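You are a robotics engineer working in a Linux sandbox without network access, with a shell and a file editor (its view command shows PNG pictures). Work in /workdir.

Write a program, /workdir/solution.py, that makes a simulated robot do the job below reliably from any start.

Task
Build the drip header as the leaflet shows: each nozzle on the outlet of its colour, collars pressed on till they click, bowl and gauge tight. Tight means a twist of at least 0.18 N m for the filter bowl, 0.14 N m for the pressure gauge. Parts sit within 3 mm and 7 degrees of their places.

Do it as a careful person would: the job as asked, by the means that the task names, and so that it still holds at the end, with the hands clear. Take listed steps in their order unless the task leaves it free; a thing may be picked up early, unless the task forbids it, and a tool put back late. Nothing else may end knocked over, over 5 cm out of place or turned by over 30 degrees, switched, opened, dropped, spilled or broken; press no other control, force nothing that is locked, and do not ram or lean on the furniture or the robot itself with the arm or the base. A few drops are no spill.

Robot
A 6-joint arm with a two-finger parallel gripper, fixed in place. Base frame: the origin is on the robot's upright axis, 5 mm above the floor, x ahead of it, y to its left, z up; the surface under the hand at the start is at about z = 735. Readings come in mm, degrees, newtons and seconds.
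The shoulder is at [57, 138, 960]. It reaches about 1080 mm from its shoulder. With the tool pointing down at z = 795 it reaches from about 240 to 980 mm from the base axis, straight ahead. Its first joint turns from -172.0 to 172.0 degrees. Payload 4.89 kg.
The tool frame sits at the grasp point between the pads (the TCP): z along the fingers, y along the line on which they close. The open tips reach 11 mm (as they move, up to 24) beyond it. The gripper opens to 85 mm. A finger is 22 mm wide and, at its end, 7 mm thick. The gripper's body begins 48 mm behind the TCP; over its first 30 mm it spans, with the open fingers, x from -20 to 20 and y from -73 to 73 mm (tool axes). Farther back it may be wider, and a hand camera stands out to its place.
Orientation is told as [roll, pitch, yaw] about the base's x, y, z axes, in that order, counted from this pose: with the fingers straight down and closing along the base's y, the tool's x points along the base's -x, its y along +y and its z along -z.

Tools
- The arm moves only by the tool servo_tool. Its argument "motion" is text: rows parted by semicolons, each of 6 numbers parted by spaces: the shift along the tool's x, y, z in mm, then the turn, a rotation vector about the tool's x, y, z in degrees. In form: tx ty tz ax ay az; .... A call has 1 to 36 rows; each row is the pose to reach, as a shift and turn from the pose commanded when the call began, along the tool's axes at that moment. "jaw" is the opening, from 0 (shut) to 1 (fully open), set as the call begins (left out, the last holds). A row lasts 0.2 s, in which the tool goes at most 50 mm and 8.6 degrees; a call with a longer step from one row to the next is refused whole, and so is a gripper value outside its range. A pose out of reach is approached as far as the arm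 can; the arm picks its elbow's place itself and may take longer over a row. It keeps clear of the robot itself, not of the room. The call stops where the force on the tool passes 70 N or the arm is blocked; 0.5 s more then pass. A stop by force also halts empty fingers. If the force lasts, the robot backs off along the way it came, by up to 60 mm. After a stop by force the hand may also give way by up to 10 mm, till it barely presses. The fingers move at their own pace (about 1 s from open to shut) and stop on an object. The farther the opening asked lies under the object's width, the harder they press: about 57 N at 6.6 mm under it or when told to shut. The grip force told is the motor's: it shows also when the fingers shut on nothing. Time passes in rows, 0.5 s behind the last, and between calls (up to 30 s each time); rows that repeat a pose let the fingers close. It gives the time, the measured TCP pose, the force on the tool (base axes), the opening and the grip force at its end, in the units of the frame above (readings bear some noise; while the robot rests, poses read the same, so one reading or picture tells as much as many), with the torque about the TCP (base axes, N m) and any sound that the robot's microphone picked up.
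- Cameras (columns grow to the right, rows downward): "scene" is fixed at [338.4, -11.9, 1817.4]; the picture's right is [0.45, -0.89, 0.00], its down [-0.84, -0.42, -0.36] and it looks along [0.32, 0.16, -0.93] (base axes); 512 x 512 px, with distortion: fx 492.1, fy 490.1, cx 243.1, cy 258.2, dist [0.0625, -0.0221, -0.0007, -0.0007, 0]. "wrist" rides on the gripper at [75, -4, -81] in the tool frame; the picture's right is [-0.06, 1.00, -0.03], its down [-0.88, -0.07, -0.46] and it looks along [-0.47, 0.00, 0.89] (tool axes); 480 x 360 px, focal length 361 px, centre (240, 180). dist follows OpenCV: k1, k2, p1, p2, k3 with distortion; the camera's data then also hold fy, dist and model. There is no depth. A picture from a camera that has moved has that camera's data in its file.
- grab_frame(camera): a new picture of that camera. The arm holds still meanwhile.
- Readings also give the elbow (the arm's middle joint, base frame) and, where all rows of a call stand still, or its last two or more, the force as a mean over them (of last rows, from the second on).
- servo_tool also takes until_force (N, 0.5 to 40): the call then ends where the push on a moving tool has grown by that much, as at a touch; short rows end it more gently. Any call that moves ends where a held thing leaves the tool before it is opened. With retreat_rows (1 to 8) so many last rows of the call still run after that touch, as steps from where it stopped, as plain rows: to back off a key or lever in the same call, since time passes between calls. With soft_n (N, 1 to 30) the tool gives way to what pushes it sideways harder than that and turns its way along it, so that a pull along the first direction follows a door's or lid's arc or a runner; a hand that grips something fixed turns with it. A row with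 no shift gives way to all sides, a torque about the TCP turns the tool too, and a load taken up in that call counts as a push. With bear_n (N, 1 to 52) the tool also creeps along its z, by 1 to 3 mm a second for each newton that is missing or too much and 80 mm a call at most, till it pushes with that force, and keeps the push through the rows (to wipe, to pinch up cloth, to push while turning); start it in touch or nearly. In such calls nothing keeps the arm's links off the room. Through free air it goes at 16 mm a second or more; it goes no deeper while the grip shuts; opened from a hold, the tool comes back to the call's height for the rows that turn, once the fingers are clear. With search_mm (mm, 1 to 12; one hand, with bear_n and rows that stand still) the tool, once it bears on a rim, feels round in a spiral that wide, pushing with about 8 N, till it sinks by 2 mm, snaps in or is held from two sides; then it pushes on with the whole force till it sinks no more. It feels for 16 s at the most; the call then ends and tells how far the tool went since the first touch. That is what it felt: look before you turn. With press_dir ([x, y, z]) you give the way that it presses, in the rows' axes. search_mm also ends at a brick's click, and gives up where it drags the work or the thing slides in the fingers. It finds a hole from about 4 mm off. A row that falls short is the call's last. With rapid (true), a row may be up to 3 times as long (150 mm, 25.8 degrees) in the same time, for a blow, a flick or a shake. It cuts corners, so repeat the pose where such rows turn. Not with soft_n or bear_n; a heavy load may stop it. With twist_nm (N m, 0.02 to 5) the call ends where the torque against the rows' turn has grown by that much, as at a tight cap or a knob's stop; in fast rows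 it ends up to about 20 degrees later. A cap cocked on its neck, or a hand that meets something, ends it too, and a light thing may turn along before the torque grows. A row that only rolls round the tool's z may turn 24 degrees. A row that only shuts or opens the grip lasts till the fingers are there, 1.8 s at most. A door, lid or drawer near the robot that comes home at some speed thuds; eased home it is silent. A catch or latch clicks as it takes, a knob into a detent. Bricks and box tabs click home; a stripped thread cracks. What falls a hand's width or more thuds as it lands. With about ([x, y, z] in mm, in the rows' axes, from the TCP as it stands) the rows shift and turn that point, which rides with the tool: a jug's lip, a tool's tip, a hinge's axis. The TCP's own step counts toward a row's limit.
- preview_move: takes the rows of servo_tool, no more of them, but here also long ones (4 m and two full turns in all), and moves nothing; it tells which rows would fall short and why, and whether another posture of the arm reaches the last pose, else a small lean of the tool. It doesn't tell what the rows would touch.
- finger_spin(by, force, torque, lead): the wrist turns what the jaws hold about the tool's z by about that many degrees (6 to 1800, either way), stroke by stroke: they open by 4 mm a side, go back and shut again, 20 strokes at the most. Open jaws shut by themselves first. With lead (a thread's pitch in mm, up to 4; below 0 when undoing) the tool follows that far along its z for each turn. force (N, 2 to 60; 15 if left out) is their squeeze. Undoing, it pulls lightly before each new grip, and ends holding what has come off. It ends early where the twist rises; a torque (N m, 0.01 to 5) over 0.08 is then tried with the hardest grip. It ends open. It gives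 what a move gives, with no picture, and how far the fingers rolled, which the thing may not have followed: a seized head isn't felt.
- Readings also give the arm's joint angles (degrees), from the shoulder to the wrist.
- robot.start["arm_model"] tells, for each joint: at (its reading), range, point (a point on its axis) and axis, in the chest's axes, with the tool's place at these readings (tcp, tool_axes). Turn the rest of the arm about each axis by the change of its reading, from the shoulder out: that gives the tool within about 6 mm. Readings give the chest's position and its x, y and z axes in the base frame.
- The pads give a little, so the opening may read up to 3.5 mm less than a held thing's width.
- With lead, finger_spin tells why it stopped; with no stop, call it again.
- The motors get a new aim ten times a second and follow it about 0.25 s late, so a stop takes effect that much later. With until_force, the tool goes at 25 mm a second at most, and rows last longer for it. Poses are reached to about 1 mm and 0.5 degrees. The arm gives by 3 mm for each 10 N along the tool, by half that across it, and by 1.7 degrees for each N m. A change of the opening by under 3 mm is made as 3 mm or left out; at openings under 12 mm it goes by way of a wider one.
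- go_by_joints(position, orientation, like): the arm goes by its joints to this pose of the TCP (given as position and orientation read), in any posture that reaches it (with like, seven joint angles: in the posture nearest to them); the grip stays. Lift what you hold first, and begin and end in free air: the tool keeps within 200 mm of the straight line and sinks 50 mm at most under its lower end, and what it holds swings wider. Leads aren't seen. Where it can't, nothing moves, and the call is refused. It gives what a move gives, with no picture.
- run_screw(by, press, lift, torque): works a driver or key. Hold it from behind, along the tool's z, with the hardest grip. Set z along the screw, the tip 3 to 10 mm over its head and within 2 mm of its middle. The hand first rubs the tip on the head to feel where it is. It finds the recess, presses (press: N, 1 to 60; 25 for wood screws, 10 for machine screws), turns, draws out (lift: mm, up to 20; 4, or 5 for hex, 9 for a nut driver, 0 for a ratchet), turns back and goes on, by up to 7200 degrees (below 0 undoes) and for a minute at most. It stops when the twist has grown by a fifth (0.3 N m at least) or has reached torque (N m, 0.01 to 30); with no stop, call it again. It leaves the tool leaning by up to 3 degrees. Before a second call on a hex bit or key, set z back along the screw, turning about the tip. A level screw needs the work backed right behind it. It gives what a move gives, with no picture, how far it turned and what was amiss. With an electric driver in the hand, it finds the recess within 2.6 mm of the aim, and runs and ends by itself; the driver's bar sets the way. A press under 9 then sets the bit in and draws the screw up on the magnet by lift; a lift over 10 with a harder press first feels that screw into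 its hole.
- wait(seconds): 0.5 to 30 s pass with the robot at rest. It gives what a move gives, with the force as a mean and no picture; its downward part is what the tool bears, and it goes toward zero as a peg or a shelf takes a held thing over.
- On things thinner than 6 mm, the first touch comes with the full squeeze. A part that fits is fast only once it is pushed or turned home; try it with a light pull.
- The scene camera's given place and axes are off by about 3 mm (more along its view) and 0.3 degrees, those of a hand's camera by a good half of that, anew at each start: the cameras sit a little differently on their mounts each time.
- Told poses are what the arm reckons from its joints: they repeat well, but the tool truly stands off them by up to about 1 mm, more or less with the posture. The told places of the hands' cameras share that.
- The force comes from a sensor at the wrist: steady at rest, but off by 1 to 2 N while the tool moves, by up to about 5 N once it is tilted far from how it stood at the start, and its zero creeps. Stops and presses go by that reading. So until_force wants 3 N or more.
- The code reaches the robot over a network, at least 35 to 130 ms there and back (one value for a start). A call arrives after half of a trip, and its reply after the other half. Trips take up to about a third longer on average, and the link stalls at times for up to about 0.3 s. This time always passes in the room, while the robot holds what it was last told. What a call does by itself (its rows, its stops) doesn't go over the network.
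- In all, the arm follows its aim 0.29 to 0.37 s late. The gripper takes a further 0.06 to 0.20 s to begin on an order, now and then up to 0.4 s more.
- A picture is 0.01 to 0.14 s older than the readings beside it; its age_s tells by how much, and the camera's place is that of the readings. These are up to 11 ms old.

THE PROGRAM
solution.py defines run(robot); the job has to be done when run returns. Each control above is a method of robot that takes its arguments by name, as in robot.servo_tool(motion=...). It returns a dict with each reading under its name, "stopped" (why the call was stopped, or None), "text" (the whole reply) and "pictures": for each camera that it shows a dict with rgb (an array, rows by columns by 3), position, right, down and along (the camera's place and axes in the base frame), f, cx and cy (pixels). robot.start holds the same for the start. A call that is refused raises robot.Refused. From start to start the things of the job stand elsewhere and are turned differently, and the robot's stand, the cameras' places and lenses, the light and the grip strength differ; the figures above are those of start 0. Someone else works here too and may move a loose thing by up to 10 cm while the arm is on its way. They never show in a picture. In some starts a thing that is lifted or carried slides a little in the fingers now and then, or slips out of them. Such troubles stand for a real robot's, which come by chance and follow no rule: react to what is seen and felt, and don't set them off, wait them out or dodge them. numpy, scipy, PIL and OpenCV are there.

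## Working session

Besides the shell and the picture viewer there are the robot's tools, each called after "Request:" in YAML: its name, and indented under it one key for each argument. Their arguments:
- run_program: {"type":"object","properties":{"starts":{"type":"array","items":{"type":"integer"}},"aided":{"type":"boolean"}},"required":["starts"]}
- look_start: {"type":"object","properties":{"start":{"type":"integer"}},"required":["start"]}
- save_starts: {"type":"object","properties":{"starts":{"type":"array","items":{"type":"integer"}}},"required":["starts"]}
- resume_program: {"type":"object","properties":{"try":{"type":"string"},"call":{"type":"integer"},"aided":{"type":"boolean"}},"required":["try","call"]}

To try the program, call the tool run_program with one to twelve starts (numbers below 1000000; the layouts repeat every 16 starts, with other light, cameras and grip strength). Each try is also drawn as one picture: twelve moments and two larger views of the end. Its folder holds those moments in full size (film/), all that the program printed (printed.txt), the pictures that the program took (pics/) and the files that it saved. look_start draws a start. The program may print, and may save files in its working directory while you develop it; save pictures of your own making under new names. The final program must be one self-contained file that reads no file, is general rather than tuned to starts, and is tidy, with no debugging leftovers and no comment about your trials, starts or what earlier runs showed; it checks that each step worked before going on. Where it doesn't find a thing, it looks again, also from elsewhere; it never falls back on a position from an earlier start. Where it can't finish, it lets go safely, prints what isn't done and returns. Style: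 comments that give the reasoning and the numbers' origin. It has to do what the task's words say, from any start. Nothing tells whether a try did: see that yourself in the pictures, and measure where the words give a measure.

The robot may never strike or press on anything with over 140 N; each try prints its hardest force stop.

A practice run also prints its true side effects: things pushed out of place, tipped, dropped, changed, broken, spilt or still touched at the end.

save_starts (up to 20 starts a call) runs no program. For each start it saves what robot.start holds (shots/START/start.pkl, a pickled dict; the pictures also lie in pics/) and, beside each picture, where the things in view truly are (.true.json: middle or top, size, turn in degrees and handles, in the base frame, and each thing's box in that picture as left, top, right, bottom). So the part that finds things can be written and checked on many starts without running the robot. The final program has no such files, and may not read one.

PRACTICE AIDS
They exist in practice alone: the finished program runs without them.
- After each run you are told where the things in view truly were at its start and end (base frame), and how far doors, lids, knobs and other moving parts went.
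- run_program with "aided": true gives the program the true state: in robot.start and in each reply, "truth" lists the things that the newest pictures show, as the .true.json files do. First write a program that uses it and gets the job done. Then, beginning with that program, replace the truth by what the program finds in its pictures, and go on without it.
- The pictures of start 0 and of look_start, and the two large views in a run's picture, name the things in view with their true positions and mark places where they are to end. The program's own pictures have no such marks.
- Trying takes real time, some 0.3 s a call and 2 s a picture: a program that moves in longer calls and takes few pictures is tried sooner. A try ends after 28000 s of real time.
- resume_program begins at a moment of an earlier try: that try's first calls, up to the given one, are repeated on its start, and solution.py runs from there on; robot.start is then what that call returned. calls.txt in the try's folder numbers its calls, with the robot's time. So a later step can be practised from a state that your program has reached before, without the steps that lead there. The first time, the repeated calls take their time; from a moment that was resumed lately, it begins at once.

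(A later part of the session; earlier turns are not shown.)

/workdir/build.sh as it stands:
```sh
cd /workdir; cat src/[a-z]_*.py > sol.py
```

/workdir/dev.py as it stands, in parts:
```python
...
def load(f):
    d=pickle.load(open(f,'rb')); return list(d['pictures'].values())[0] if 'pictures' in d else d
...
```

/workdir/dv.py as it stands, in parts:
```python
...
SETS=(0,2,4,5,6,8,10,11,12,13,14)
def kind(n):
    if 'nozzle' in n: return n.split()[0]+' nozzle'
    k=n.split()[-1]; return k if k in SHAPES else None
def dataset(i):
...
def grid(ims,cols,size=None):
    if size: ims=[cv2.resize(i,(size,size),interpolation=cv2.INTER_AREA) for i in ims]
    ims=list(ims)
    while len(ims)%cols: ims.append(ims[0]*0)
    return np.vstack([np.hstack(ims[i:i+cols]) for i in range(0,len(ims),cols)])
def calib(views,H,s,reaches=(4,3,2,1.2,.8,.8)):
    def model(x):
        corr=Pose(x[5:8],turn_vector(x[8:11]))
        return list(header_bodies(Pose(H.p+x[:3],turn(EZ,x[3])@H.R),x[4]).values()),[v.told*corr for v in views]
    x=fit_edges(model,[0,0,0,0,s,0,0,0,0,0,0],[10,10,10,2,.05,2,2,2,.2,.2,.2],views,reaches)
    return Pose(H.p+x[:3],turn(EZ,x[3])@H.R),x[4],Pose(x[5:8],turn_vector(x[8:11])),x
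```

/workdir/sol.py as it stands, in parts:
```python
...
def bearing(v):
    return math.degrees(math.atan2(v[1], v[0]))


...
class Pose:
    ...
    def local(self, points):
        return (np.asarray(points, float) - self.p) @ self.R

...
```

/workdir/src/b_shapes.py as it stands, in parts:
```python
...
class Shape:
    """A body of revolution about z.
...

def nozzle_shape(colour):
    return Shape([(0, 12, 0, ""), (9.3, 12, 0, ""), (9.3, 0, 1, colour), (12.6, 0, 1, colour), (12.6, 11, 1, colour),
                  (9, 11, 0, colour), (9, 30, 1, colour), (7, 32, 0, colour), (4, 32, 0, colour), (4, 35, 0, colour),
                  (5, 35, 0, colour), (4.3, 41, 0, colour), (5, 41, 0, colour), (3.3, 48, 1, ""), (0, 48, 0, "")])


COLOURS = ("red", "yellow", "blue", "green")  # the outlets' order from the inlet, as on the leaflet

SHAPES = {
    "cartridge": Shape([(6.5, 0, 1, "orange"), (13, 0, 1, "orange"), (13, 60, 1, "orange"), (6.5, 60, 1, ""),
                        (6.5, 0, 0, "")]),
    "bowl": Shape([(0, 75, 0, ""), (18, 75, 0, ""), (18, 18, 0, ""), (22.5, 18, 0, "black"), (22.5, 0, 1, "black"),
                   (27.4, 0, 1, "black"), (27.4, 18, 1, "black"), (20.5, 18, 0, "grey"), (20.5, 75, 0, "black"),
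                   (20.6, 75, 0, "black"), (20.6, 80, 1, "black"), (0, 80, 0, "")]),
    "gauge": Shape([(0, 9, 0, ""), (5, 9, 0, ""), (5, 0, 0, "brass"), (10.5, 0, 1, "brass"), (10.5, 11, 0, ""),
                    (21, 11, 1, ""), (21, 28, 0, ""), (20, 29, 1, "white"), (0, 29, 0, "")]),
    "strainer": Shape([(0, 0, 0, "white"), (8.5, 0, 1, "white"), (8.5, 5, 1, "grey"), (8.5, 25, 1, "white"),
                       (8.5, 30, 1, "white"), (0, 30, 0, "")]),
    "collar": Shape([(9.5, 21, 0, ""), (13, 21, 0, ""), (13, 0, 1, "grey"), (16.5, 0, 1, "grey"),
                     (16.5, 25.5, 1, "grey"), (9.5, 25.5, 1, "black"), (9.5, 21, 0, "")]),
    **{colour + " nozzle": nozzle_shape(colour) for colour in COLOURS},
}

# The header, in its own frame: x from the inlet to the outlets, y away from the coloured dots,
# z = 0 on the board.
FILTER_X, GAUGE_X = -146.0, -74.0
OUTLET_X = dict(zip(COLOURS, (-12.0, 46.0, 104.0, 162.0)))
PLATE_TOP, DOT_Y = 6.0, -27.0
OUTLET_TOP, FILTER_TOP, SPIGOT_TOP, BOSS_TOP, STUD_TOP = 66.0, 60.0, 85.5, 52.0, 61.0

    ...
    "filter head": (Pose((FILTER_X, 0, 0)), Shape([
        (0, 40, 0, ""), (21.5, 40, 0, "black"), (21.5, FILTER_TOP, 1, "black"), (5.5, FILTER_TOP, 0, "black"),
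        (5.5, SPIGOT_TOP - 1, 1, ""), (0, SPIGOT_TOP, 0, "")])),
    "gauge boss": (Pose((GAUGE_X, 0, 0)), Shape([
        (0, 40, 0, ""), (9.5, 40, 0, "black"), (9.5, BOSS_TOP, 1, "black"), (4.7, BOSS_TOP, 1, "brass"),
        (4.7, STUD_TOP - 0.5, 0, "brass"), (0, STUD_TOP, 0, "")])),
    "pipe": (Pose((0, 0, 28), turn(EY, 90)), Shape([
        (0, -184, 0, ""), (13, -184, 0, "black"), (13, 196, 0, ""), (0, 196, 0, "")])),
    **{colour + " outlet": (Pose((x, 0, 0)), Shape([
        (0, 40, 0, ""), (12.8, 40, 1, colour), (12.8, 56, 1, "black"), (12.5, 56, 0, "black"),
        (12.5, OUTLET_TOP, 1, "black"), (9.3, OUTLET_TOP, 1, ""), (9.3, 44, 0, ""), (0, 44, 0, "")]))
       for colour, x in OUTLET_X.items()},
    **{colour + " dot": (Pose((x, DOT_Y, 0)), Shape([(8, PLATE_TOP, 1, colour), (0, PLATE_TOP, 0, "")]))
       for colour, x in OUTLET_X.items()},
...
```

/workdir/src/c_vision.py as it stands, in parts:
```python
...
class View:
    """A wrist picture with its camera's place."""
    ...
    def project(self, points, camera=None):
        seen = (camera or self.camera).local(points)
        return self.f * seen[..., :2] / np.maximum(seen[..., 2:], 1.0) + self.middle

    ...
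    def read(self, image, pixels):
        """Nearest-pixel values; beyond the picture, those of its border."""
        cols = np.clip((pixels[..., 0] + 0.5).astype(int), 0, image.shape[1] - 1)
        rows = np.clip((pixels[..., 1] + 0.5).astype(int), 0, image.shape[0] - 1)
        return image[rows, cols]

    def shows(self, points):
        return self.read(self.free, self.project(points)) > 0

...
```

```bash
cd /workdir; python3 - <<'E'
s=open('src/b_shapes.py').read()
s=s.replace("FILTER_X, GAUGE_X = -146.0, -74.0","FILTER_X, GAUGE_X = -146.8, -74.6").replace("(-12.0, 46.0, 104.0, 162.0)","(-11.5, 45.8, 103.1, 160.4)").replace("PLATE_TOP, DOT_Y = 6.0, -27.0","PLATE_TOP, DOT_Y = 9.5, -27.0")
s=s.replace("66.0, 60.0, 85.5, 52.0, 61.0","65.5, 59.5, 85.0, 51.5, 60.5").replace("(21.5, 40, 0","(22, 40, 0").replace("(21.5, FILTER_TOP","(22, FILTER_TOP").replace("(5.5, FILTER_TOP","(5.7, FILTER_TOP").replace("(5.5, SPIGOT","(5.7, SPIGOT")
s=s.replace("(9.5, 40, 0","(9.8, 40, 0").replace("(9.5, BOSS","(9.8, BOSS").replace("(4.7, ","(4.6, ").replace("(0, 0, 28), turn","(0, 0, 27.4), turn").replace("(13, -184","(12.8, -184").replace("(13, 196","(12.8, 196")
s=s.replace("""(0, 40, 0, ""), (12.8, 40, 1, colour), (12.8, 56, 1, "black"), (12.5, 56, 0, "black"),""","""(0, 41.5, 0, ""), (12.7, 41.5, 1, colour), (12.7, 56.5, 1, "black"),""").replace("(9.3, OUTLET_TOP, 1, \"\"), (9.3, 44","(8.8, OUTLET_TOP, 1, \"\"), (8.8, 44").replace("Shape([(8, PLATE_TOP","Shape([(8.6, PLATE_TOP")
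open('src/b_shapes.py','w').write(s)
E
sh build.sh; python3 ringfit.py h | sed 's/np.float64//g' | cut -c1-110 | grep -v -E "(blue|yellow) outlet', 'ring"
```

```text
0 0.9997 [ 0.68 -0.09  0.29 -0.49  1.06 -0.52  0.35  0.04  0.05 -0.03  0.21]  
2 0.9999 [-0.28 -0.45 -0.01  0.21  1.05 -2.26 -1.32 -3.71  0.19 -0.03 -0.13]  
4 1.0018 [-0.33 -0.71 -0.19 -0.23  1.03  0.41 -0.9   2.01  0.02 -0.03 -0.24]  
5 0.9978 [ 0.07 -0.63 -0.09 -0.23  1.05 -0.17  0.43 -0.36  0.08 -0.07 -0.09]  
6 1.0003 [-0.01  0.33 -0.19  0.22  0.97  0.94 -0.46  1.59  0.25  0.03  0.09]  
8 0.999 [ 0.08  0.17 -0.09 -0.32  0.97 -1.93 -0.89 -1.29  0.14 -0.01 -0.11]  
10 0.9985 [-0.34  0.77  0.75  0.13  0.96 -1.25 -1.65 -2.45 -0.17  0.02 -0.13]  
11 1.001 [ 0.67 -0.38 -0.19  0.09  1.07  0.15 -2.28 -0.42 -0.05 -0.2   0.18]  
12 0.9993 [ 0.33 -0.57  0.17  0.02  1.   -2.4  -1.29  0.08 -0.15  0.15  0.11]  
13 1.0006 [ 0.77 -0.23  0.24 -0.21  0.98 -1.8  -0.75  0.3   0.07  0.13 -0.08]  
14 1.0011 [ 0.3   0.08  0.41  0.27  1.07  0.19 -2.1  -0.69  0.19  0.01  0.05]  
('blue dot', 'ring', (8.6), (9.5)) 1692 [ 0.29  0.52 -0.05 -0.06] mad 0.14 w 0.93
('blue outlet', 'side', 12.5, 0) 1283 [-0.06 -0.02  0.03] mad 0.22 w 0.90
('filter head', 'ring', (22.0), (59.5)) 3471 [ 0.05 -0.49 -0.21  0.04] mad 0.25 w 0.79
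('filter head', 'ring', (5.7), (84.0)) 799 [ 0.21 -0.72 -0.09  0.09] mad 0.32 w 0.62
('filter head', 'side', 22.0, 0) 1121 [ 0.09 -0.24  0.06] mad 0.20 w 0.93
('filter head', 'side', 5.5, 0) 1155 [ 0.06 -0.17  0.01] mad 0.22 w 0.62
('gauge boss', 'ring', (4.6), (51.5)) 594 [ 0.1   0.9  -0.19  0.23] mad 0.32 w 0.91
('gauge boss', 'ring', (9.8), (51.5)) 1909 [ 0.16 -0.21 -0.11  0.1 ] mad 0.34 w 0.57
('gauge boss', 'side', 10.0, 0) 816 [ 0.07 -0.06  0.05] mad 0.38 w 0.55
('gauge boss', 'side', 4.5, 0) 528 [ 0.19 -0.14  0.36] mad 0.35 w 0.88
('green dot', 'ring', (8.6), (9.5)) 838 [ 0.32  0.39  0.02 -0.06] mad 0.14 w 0.90
('green outlet', 'ring', (12.5), (65.5)) 935 [-0.15  0.14 -0.1   0.1 ] mad 0.23 w 0.88
('green outlet', 'ring', (12.7), (41.5)) 556 [ 0.09  0.31 -0.11 -0.01] mad 0.25 w 0.75
('green outlet', 'ring', (12.7), (56.5)) 597 [-0.11  0.16 -0.21  0.07] mad 0.28 w 0.85
('green outlet', 'ring', (8.8), (65.5)) 665 [-0.08  0.08 -0.36 -0.09] mad 0.28 w 0.91
('green outlet', 'side', 12.5, 0) 646 [-0.25 -0.39  0.01] mad 0.20 w 0.85
('pipe', 'side', 13.0, 0) 15830 [ 0.03  0.23 -0.01] mad 0.19 w 0.83
('red dot', 'ring', (8.6), (9.5)) 2079 [ 0.23  0.62  0.05 -0.06] mad 0.15 w 0.94
('red outlet', 'ring', (12.5), (65.5)) 2976 [-0.05  0.14  0.08  0.03] mad 0.31 w 0.78
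('red outlet', 'ring', (12.7), (41.5)) 1621 [ 0.22  0.36  0.03 -0.03] mad 0.20 w 0.84
('red outlet', 'ring', (12.7), (56.5)) 1680 [-0.1   0.18  0.02  0.08] mad 0.27 w 0.88
('red outlet', 'ring', (8.8), (65.5)) 2146 [-0.05 -0.25  0.02  0.01] mad 0.25 w 0.90
('red outlet', 'side', 12.5, 0) 1984 [-0.05  0.01  0.03] mad 0.22 w 0.91
('yellow dot', 'ring', (8.6), (9.5)) 1813 [ 0.19  0.76 -0.06 -0.06] mad 0.18 w 0.89
('yellow outlet', 'side', 12.5, 0) 1781 [-0.19 -0.04 -0.01] mad 0.38 w 0.91
```

```bash
cd /workdir; python3 - <<'E'
s=open('src/b_shapes.py').read()
s=s.replace("FILTER_X, GAUGE_X = -146.8, -74.6","FILTER_X, GAUGE_X = -147.0, -74.7").replace("PLATE_TOP, DOT_Y = 9.5, -27.0","PLATE_TOP, DOT_Y = 10.2, -27.0").replace("Shape([(8.6, PLATE_TOP","Shape([(8.9, PLATE_TOP")
s=s.replace("65.5, 59.5, 85.0, 51.5, 60.5","65.5, 59.0, 84.5, 51.4, 60.5").replace("41.5, 0","41.9, 0").replace("(12.7, 41.5","(12.8, 41.9").replace("(12.7, 56.5","(12.6, 56.7").replace("(0, 0, 27.4), turn","(0, 0, 27.2), turn").replace("(12.5, OUTLET_TOP","(12.4, OUTLET_TOP")
s=s.replace('(4.6, BOSS_TOP, 1, "brass")','(4.7, BOSS_TOP, 0, "brass")').replace("(4.6, STUD","(4.7, STUD")
open('src/b_shapes.py','w').write(s)
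E
sh build.sh; python3 ringfit.py p | sed 's/np.float64//g' | cut -c1-150
```

```text
0 0.9999 [ 0.7  -0.09  0.25 -0.5   1.06 -0.29  0.01  0.05 -0.01 -0.08  0.18] [ 0.11 -0.04 -0.54] [0.26 0.38 0.78]
2 1.0 [-0.27 -0.47 -0.02  0.21  1.05 -2.13 -1.55 -3.74  0.14 -0.05 -0.14] [-0.06 -0.45 -0.15] [0.39 0.28 0.57]
4 1.0019 [-0.33 -0.69 -0.31 -0.22  1.03  0.62 -1.16  2.12 -0.02 -0.07 -0.27] [-0.37 -0.33 -1.06] [0.33 0.42 0.66]
5 0.998 [ 0.1  -0.65 -0.17 -0.23  1.05 -0.1   0.03 -0.3   0.01 -0.09 -0.11] [ 0.12  0.01 -0.45] [0.39 0.32 0.81]
6 1.0005 [-0.    0.34 -0.34  0.22  0.97  1.27 -0.89  1.76  0.18 -0.04  0.06] [-0.29  0.48 -0.67] [0.34 0.39 0.37]
8 0.9992 [ 0.1   0.17 -0.19 -0.33  0.97 -1.61 -1.33 -1.12  0.05 -0.07 -0.14] [-0.33  0.12 -0.33] [0.32 0.38 0.3 ]
10 0.9985 [-0.32  0.78  0.76  0.13  0.96 -1.09 -1.87 -2.48 -0.21 -0.02 -0.14] [-0.42  0.75  0.28] [0.41 0.39 0.62]
11 1.0011 [ 0.68 -0.38 -0.27  0.09  1.07  0.29 -2.54 -0.38 -0.09 -0.23  0.16] [ 0.26  0.17 -0.43] [0.35 0.32 0.49]
12 0.9993 [ 0.34 -0.56  0.07  0.02  1.   -2.13 -1.73  0.16 -0.23  0.09  0.08] [ 0.3   0.02 -0.42] [0.23 0.32 0.27]
13 1.0007 [ 0.79 -0.22  0.21 -0.21  0.98 -1.6  -1.05  0.31  0.01  0.09 -0.09] [ 0.07  0.16 -0.15] [0.3  0.31 0.71]
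14 1.0011 [ 0.29  0.09  0.39  0.26  1.07  0.37 -2.42 -0.71  0.12 -0.02  0.02] [-0.18  0.41 -0.49] [0.22 0.34 0.58]
('bowl', 'ring', (20.6), (80.0)) 645 [-0.31 -0.09] mad 0.55 w 0.91
('bowl', 'ring', (27.4), (-0.0)) 412 [-0.48  1.72] mad 0.47 w 0.80
('bowl', 'ring', (27.4), (18.0)) 611 [-0.18  1.01] mad 0.61 w 0.72
('bowl', 'side', 20.5, 0) 597 [-0.5] mad 0.45 w 0.61
('bowl', 'side', 27.5, 0) 180 [-0.12] mad 0.27 w 0.89
('cartridge', 'ring', (13.0), (0.0)) 1670 [-0.03  1.25] mad 0.19 w 0.85
('cartridge', 'ring', (13.0), (60.0)) 2729 [-0.03  0.07] mad 0.21 w 0.87
('cartridge', 'ring', (6.5), (60.0)) 1341 [-0.08 -0.63] mad 0.21 w 0.96
('cartridge', 'side', 13.0, 0) 4316 [0.17] mad 0.21 w 0.90
('collar', 'ring', (13.0), (0.0)) 1572 [0.49 0.62] mad 0.36 w 0.67
('collar', 'ring', (16.5), (0.0)) 5186 [0.19 0.79] mad 0.48 w 0.44
('collar', 'ring', (16.5), (25.5)) 9410 [ 0.04 -0.2 ] mad 0.30 w 0.93
('collar', 'ring', (9.5), (25.5)) 5517 [-0.09  0.1 ] mad 0.21 w 0.99
('collar', 'side', 16.5, 0) 4763 [0.03] mad 0.58 w 0.65
('gauge', 'ring', (20.0), (29.0)) 2957 [-0.49  0.15] mad 0.50 w 0.96
('gauge', 'ring', (21.0), (11.0)) 1683 [-0.1   0.98] mad 0.50 w 0.44
('gauge', 'side', 21.0, 0) 751 [-0.03] mad 0.59 w 0.48
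('nozzle', 'ring', (12.6), (-0.0)) 5938 [-0.16  0.29] mad 0.23 w 0.84
('nozzle', 'ring', (12.6), (11.0)) 7917 [-0.05 -0.72] mad 0.28 w 0.79
('nozzle', 'ring', (3.3), (48.0)) 2586 [ 0.07 -0.25] mad 0.35 w 0.80
('nozzle', 'ring', (9.0), (30.0)) 6290 [-0.02  0.24] mad 0.23 w 0.80
('nozzle', 'ring', (9.3), (-0.0)) 732 [-0.34  0.64] mad 0.73 w 0.40
('nozzle', 'side', 12.5, 0) 3151 [-0.2] mad 0.23 w 0.83
('nozzle', 'side', 3.5, 0) 487 [0.04] mad 0.27 w 0.83
('nozzle', 'side', 4.0, 0) 696 [0.03] mad 0.31 w 0.74
('nozzle', 'side', 4.5, 0) 1107 [0.08] mad 0.36 w 0.80
('nozzle', 'side', 5.0, 0) 985 [-0.07] mad 0.34 w 0.76
('nozzle', 'side', 9.0, 0) 5336 [-0.09] mad 0.43 w 0.69
('strainer', 'ring', (8.5), (0.0)) 4128 [-0.1   2.13] mad 0.41 w 0.64
('strainer', 'ring', (8.5), (25.0)) 4077 [-0.32  0.81] mad 0.42 w 0.85
('strainer', 'ring', (8.5), (30.0)) 7155 [-0.11 -0.52] mad 0.31 w 0.95
('strainer', 'ring', (8.5), (5.0)) 4127 [ 0.07 -0.13] mad 0.82 w 0.79
('strainer', 'side', 8.5, 0) 7580 [-0.31] mad 0.52 w 0.78
('z', 'bowl') [-2.26 80.42 55.35] [0. 0. 0.]
('z', 'cartridge') [-0.38 60.22 25.99] [0.29 0.28 0.27]
('z', 'collar') [-0.69 25.07 33.97] [0.29 0.26 0.27]
('z', 'gauge') [-0.58 29.03 42.12] [0.68 0.27 0.24]
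('z', 'nozzle') [-0.13 48.06 25.07] [0.42 0.3  0.25]
('z', 'strainer') [-1.13 29.99 16.71] [0.49 0.29 0.28]
```

```bash
cd /workdir; python3 - <<'E'
s=open('src/b_shapes.py').read()
a=s.index("def nozzle_shape"); b=s.index("# The header, in its own frame")
s=s[:a]+'''def nozzle_shape(colour):
    return Shape([(0, 12, 0, ""), (8.8, 12, 0, ""), (8.8, 0, 1, colour), (12.4, 0, 1, colour), (12.5, 10.3, 1, colour),
                  (9, 11, 0, colour), (8.9, 30.2, 1, colour), (7, 32, 0, colour), (4, 32, 0, colour),
                  (4, 35, 0, colour), (5, 35, 0, colour), (4.3, 41, 0, colour), (5, 41, 0, colour),
                  (3.3, 47.8, 1, ""), (0, 48, 0, "")])


COLOURS = ("red", "yellow", "blue", "green")  # the outlets' order from the inlet, as on the leaflet

SHAPES = {
    "cartridge": Shape([(6.4, 0, 1, "orange"), (13, 0.4, 1, "orange"), (13, 59.6, 1, "orange"), (6.4, 60, 1, ""),
                        (6.4, 0, 0, "")]),
    "bowl": Shape([(0, 75, 0, ""), (18, 75, 0, ""), (18, 18, 0, ""), (22.5, 18, 0, "black"), (22.5, 0, 1, "black"),
                   (27.1, 0, 1, "black"), (27.2, 17.5, 1, "black"), (20.1, 18, 0, "grey"), (20.1, 75, 0, "black"),
                   (20.3, 75, 0, "black"), (20.3, 80, 1, "black"), (0, 80, 0, "")]),
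    "gauge": Shape([(0, 9, 0, ""), (5, 9, 0, ""), (5, 0, 0, "brass"), (10.5, 0, 1, "brass"), (10.5, 11, 0, ""),
                    (20.9, 11.5, 1, ""), (21, 27.5, 0, ""), (19.4, 28.8, 1, "white"), (0, 29, 0, "")]),
    "strainer": Shape([(0, 0, 0, "white"), (8.2, 0.9, 1, "white"), (8.2, 4.6, 1, "grey"), (8.2, 25.4, 1, "white"),
                       (8.2, 29.1, 1, "white"), (0, 30, 0, "")]),
    "collar": Shape([(9.4, 21, 0, ""), (13.2, 21, 0, ""), (13.2, 0, 1, "grey"), (16.6, 0.4, 1, "grey"),
                     (16.5, 24.8, 1, "grey"), (9.4, 25, 1, "black"), (9.4, 21, 0, "")]),
    **{colour + " nozzle": nozzle_shape(colour) for colour in COLOURS},
}

'''+s[b:]
open('src/b_shapes.py','w').write(s)
E
sh build.sh; python3 ringfit.py p | sed 's/np.float64//g' | cut -c1-150 | tail -n +12 | grep -v side
```

```text
('bowl', 'ring', (20.3), (80.0)) 636 [-0.17 -0.24] mad 0.37 w 0.88
('bowl', 'ring', (27.1), (-0.0)) 408 [-0.2  1.9] mad 0.44 w 0.88
('bowl', 'ring', (27.2), (17.5)) 609 [-0.03  1.25] mad 0.60 w 0.72
('cartridge', 'ring', (13.0), (0.4)) 1668 [0.01 0.65] mad 0.20 w 0.85
('cartridge', 'ring', (13.0), (59.6)) 2729 [-0.03  0.16] mad 0.22 w 0.87
('cartridge', 'ring', (6.4), (60.0)) 1339 [ 0.01 -0.94] mad 0.23 w 0.96
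('collar', 'ring', (13.2), (-0.0)) 1579 [0.18 0.4 ] mad 0.31 w 0.67
('collar', 'ring', (16.5), (24.8)) 9416 [ 0.04 -0.06] mad 0.30 w 0.93
('collar', 'ring', (16.6), (0.4)) 5234 [ 0.15 -0.01] mad 0.48 w 0.44
('collar', 'ring', (9.4), (25.0)) 5516 [0.   0.04] mad 0.21 w 0.99
('gauge', 'ring', (19.4), (28.8)) 2860 [-0.12 -0.06] mad 0.21 w 0.96
('gauge', 'ring', (20.9), (11.5)) 1664 [0.06 0.52] mad 0.26 w 0.45
('nozzle', 'ring', (12.4), (0.0)) 5503 [-0.01  0.14] mad 0.21 w 0.85
('nozzle', 'ring', (12.5), (10.3)) 7855 [ 0.06 -0.03] mad 0.28 w 0.79
('nozzle', 'ring', (3.3), (47.8)) 2587 [ 0.06 -0.08] mad 0.35 w 0.81
('nozzle', 'ring', (8.8), (0.0)) 552 [0.02 0.11] mad 0.73 w 0.40
('nozzle', 'ring', (8.9), (30.2)) 6288 [0.08 0.03] mad 0.22 w 0.80
('strainer', 'ring', (8.2), (0.9)) 4125 [0.14 0.76] mad 0.37 w 0.74
('strainer', 'ring', (8.2), (25.4)) 4079 [ 0.02 -0.01] mad 0.36 w 0.92
('strainer', 'ring', (8.2), (29.1)) 6903 [ 0.18 -0.34] mad 0.24 w 0.94
('strainer', 'ring', (8.2), (4.6)) 4125 [-0.36  0.8 ] mad 0.32 w 0.84
('z', 'bowl') [-1.82 80.42 55.35] [0. 0. 0.]
('z', 'cartridge') [-0.07 60.22 25.99] [0.31 0.28 0.27]
('z', 'collar') [-0.08 25.07 33.97] [0.28 0.26 0.27]
('z', 'gauge') [ 0.61 29.03 42.12] [0.47 0.27 0.24]
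('z', 'nozzle') [-0.08 48.06 25.07] [0.41 0.3  0.25]
('z', 'strainer') [-0.21 29.99 16.71] [0.28 0.29 0.28]
```

```bash
cd /workdir; python3 - <<'E'
s=open('src/b_shapes.py').read()
s=s.replace('''(8.2, 0.9, 1, "white"), (8.2, 4.6, 1, "grey"), (8.2, 25.4, 1, "white"),
                       (8.2, 29.1, 1, "white")''','''(8.3, 1.3, 1, "white"), (8.2, 4.9, 1, "grey"), (8.2, 25.1, 1, "white"),
                       (8.3, 28.7, 1, "white")''')
s=s.replace('[(6.4, 0, 1, "orange"), (13, 0.4, 1, "orange"), (13, 59.6, 1, "orange"), (6.4, 60, 1, ""),\n                        (6.4, 0, 0, "")]','[(6.4, 0.8, 1, ""), (7.4, 0, 0, "orange"), (13, 0.5, 1, "orange"), (13, 59.5, 1, "orange"),\n                        (7.4, 60, 0, ""), (6.4, 59.2, 1, ""), (6.4, 0.8, 0, "")]')
s=s.replace('(20.9, 11.5, 1, ""), (21, 27.5, 0, ""), (19.4, 28.8, 1, "white"), (0, 29, 0, "")','(21, 12.3, 1, ""), (21, 27.5, 0, ""), (19.3, 29.2, 1, "white"), (0, 29.2, 0, "")').replace('(10.5, 11, 0, "")','(10.5, 12, 0, "")').replace('(27.2, 17.5, 1','(27.2, 17.8, 1')
open('src/b_shapes.py','w').write(s)
E
sh build.sh; python3 - <<'E'
from dv import *
out=[];cal={}
for i in SETS:
    rec,mount,H,s,parts=dataset(i)
    V=[View(r['pictures']['wrist'],mount,85) for r in rec if r['name'].startswith('cal')]
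    H,s,corr,x=calib(V,H,s); cal[i]=(H.p,H.R,s,corr.p,corr.R)
    tr=pickle.load(open(f'data/{i}.pkl','rb'))[1]
    print(i,round(s,3),[(t['name'][-7:],H.local(t['centre']).round(),t['size'],round(t['yaw']-bearing(H.R[:,0]))) for t in tr if not kind(t['name']) and 'pipe' not in t['name']])
    V=[View(r['pictures']['wrist'],mount,85,corr) for r in rec if r['name'][:3] in('sur','ove')]
    X,Y=np.meshgrid(np.arange(-700,700,2.5),np.arange(450,-300,-2.5)); P=H(np.dstack([X,Y,0*X-4]))
    im=np.zeros(X.shape+(3,));best=np.full(X.shape,1e9)
    for v in V:
        d=np.linalg.norm(P-v.eye,axis=2); ok=v.shows(P)&(d<best); im[ok]=v.read(v.rgb,v.project(P))[ok]; best[ok]=d[ok]
    im=im[:,:,::-1].astype(np.uint8).copy()
    for x in range(-600,700,100):
        for y in range(-200,450,100): cv2.circle(im,(int((x+700)/2.5),int((450-y)/2.5)),2,(255,0,255) if x and y else (255,0,0),-1)
    out.append(im)
    g=[np.median(v.read(v.rgb,v.project(B[v.shows(B)])),0).round() for v in V for B in [H(np.array([(x,y,0) for x in range(-420,420,15) for y in range(60,130,15)]))] if v.shows(B).sum()>20]
    print('   board',np.min(g,0),np.median(g,0),np.max(g,0))
pickle.dump(cal,open('data/cal.pkl','wb'))
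cv2.imwrite('v/a.png',grid(out,3))
E
```

```text
0 1.061 [('r board', array([ 3., 49., -4.]), [862.0, 195.0, 8.0], 0), ('leaflet', array([-86., 339., 124.]), [420.0, 193.0, 265.0], 13)]
   board [147. 145. 126.] [161. 159. 139.] [183. 181. 159.]
2 1.051 [('r board', array([ 3., 46., -4.]), [889.0, 186.0, 8.0], 0), (' sealer', array([-792.,  -94.,  225.]), [236.0, 164.0, 266.0], 90), ('leaflet', array([  7., 311., 124.]), [420.0, 193.0, 265.0], -7)]
   board [87. 96. 93.] [119. 128. 125.] [138. 149. 146.]
4 1.035 [('r board', array([ 4., 47., -4.]), [864.0, 185.0, 9.0], 0), ('leaflet', array([ 16., 347., 124.]), [420.0, 193.0, 265.0], -2), ('ing lid', array([-691.,  122.,  210.]), [70.0, 70.0, 9.0], 80), ('jam jar', array([-691.,  122.,  152.]), [79.0, 79.0, 120.0], 80), (' sealer', array([-792.,  -93.,  211.]), [212.0, 148.0, 240.0], 90), ('uce jar', array([-691.,  222.,  152.]), [79.0, 79.0, 120.0], 80)]
   board [127. 141. 137.] [142. 159. 154.] [155. 173. 169.]
5 1.046 [('r board', array([ 3., 48., -4.]), [880.0, 190.0, 9.0], 0), ('leaflet', array([111., 334., 124.]), [420.0, 193.0, 265.0], -5)]
   board [139. 143. 135.] [156. 160. 153.] [175. 179. 171.]
6 0.965 [('r board', array([ 4., 50., -5.]), [887.0, 200.0, 9.0], 0)]
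   board [140. 133. 126.] [156. 147. 139.] [177. 168. 160.]
8 0.972 [('leaflet', array([ 89., 305., 124.]), [420.0, 193.0, 265.0], 2), ('uce jar', array([-691.,  223.,  143.]), [68.0, 68.0, 104.0], 80), ('r board', array([ 4., 49., -5.]), [895.0, 196.0, 9.0], 0)]
   board [111. 118. 117.] [134. 143. 141.] [147. 156. 156.]
10 0.958 [('r board', array([ 5., 48., -5.]), [833.0, 193.0, 9.0], 0), ('leaflet', array([ 52., 343., 123.]), [420.0, 193.0, 265.0], 4)]
   board [110. 118. 117.] [119. 130. 129.] [126. 138. 136.]
11 1.074 [('ing lid', array([-692.,  124.,  207.]), [69.0, 69.0, 8.0], 80), ('jam jar', array([-692.,  124.,  150.]), [77.0, 77.0, 118.0], 80), ('leaflet', array([-73., 333., 124.]), [420.0, 193.0, 265.0], -2), ('r board', array([ 4., 48., -4.]), [883.0, 195.0, 9.0], 0)]
   board [123. 134. 131.] [139. 152. 147.] [151. 164. 158.]
12 1.003 [('jam jar', array([-705.,   95.,  148.]), [74.0, 74.0, 114.0], 99), ('r board', array([ 3., 47., -4.]), [836.0, 185.0, 9.0], 0)]
   board [147. 147. 140.] [164. 166. 157.] [180. 180. 172.]
13 0.98 [('ing lid', array([-711.,  103.,  205.]), [68.0, 68.0, 8.0], 54), ('uce jar', array([-683.,  206.,  150.]), [76.0, 76.0, 116.0], 43), ('leaflet', array([-72., 353., 124.]), [420.0, 193.0, 265.0], -13), ('r board', array([ 4., 50., -4.]), [885.0, 198.0, 8.0], 0)]
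   board [88. 89. 88.] [121. 125. 116.] [133. 136. 128.]
14 1.067 [('ing lid', array([-705.,  101.,  206.]), [69.0, 69.0, 8.0], 125), ('jam jar', array([-705.,  101.,  150.]), [77.0, 77.0, 117.0], 125), ('r board', array([ 4., 47., -4.]), [874.0, 190.0, 9.0], 0)]
   board [117. 110. 103.] [161. 153. 142.] [179. 170. 158.]
```

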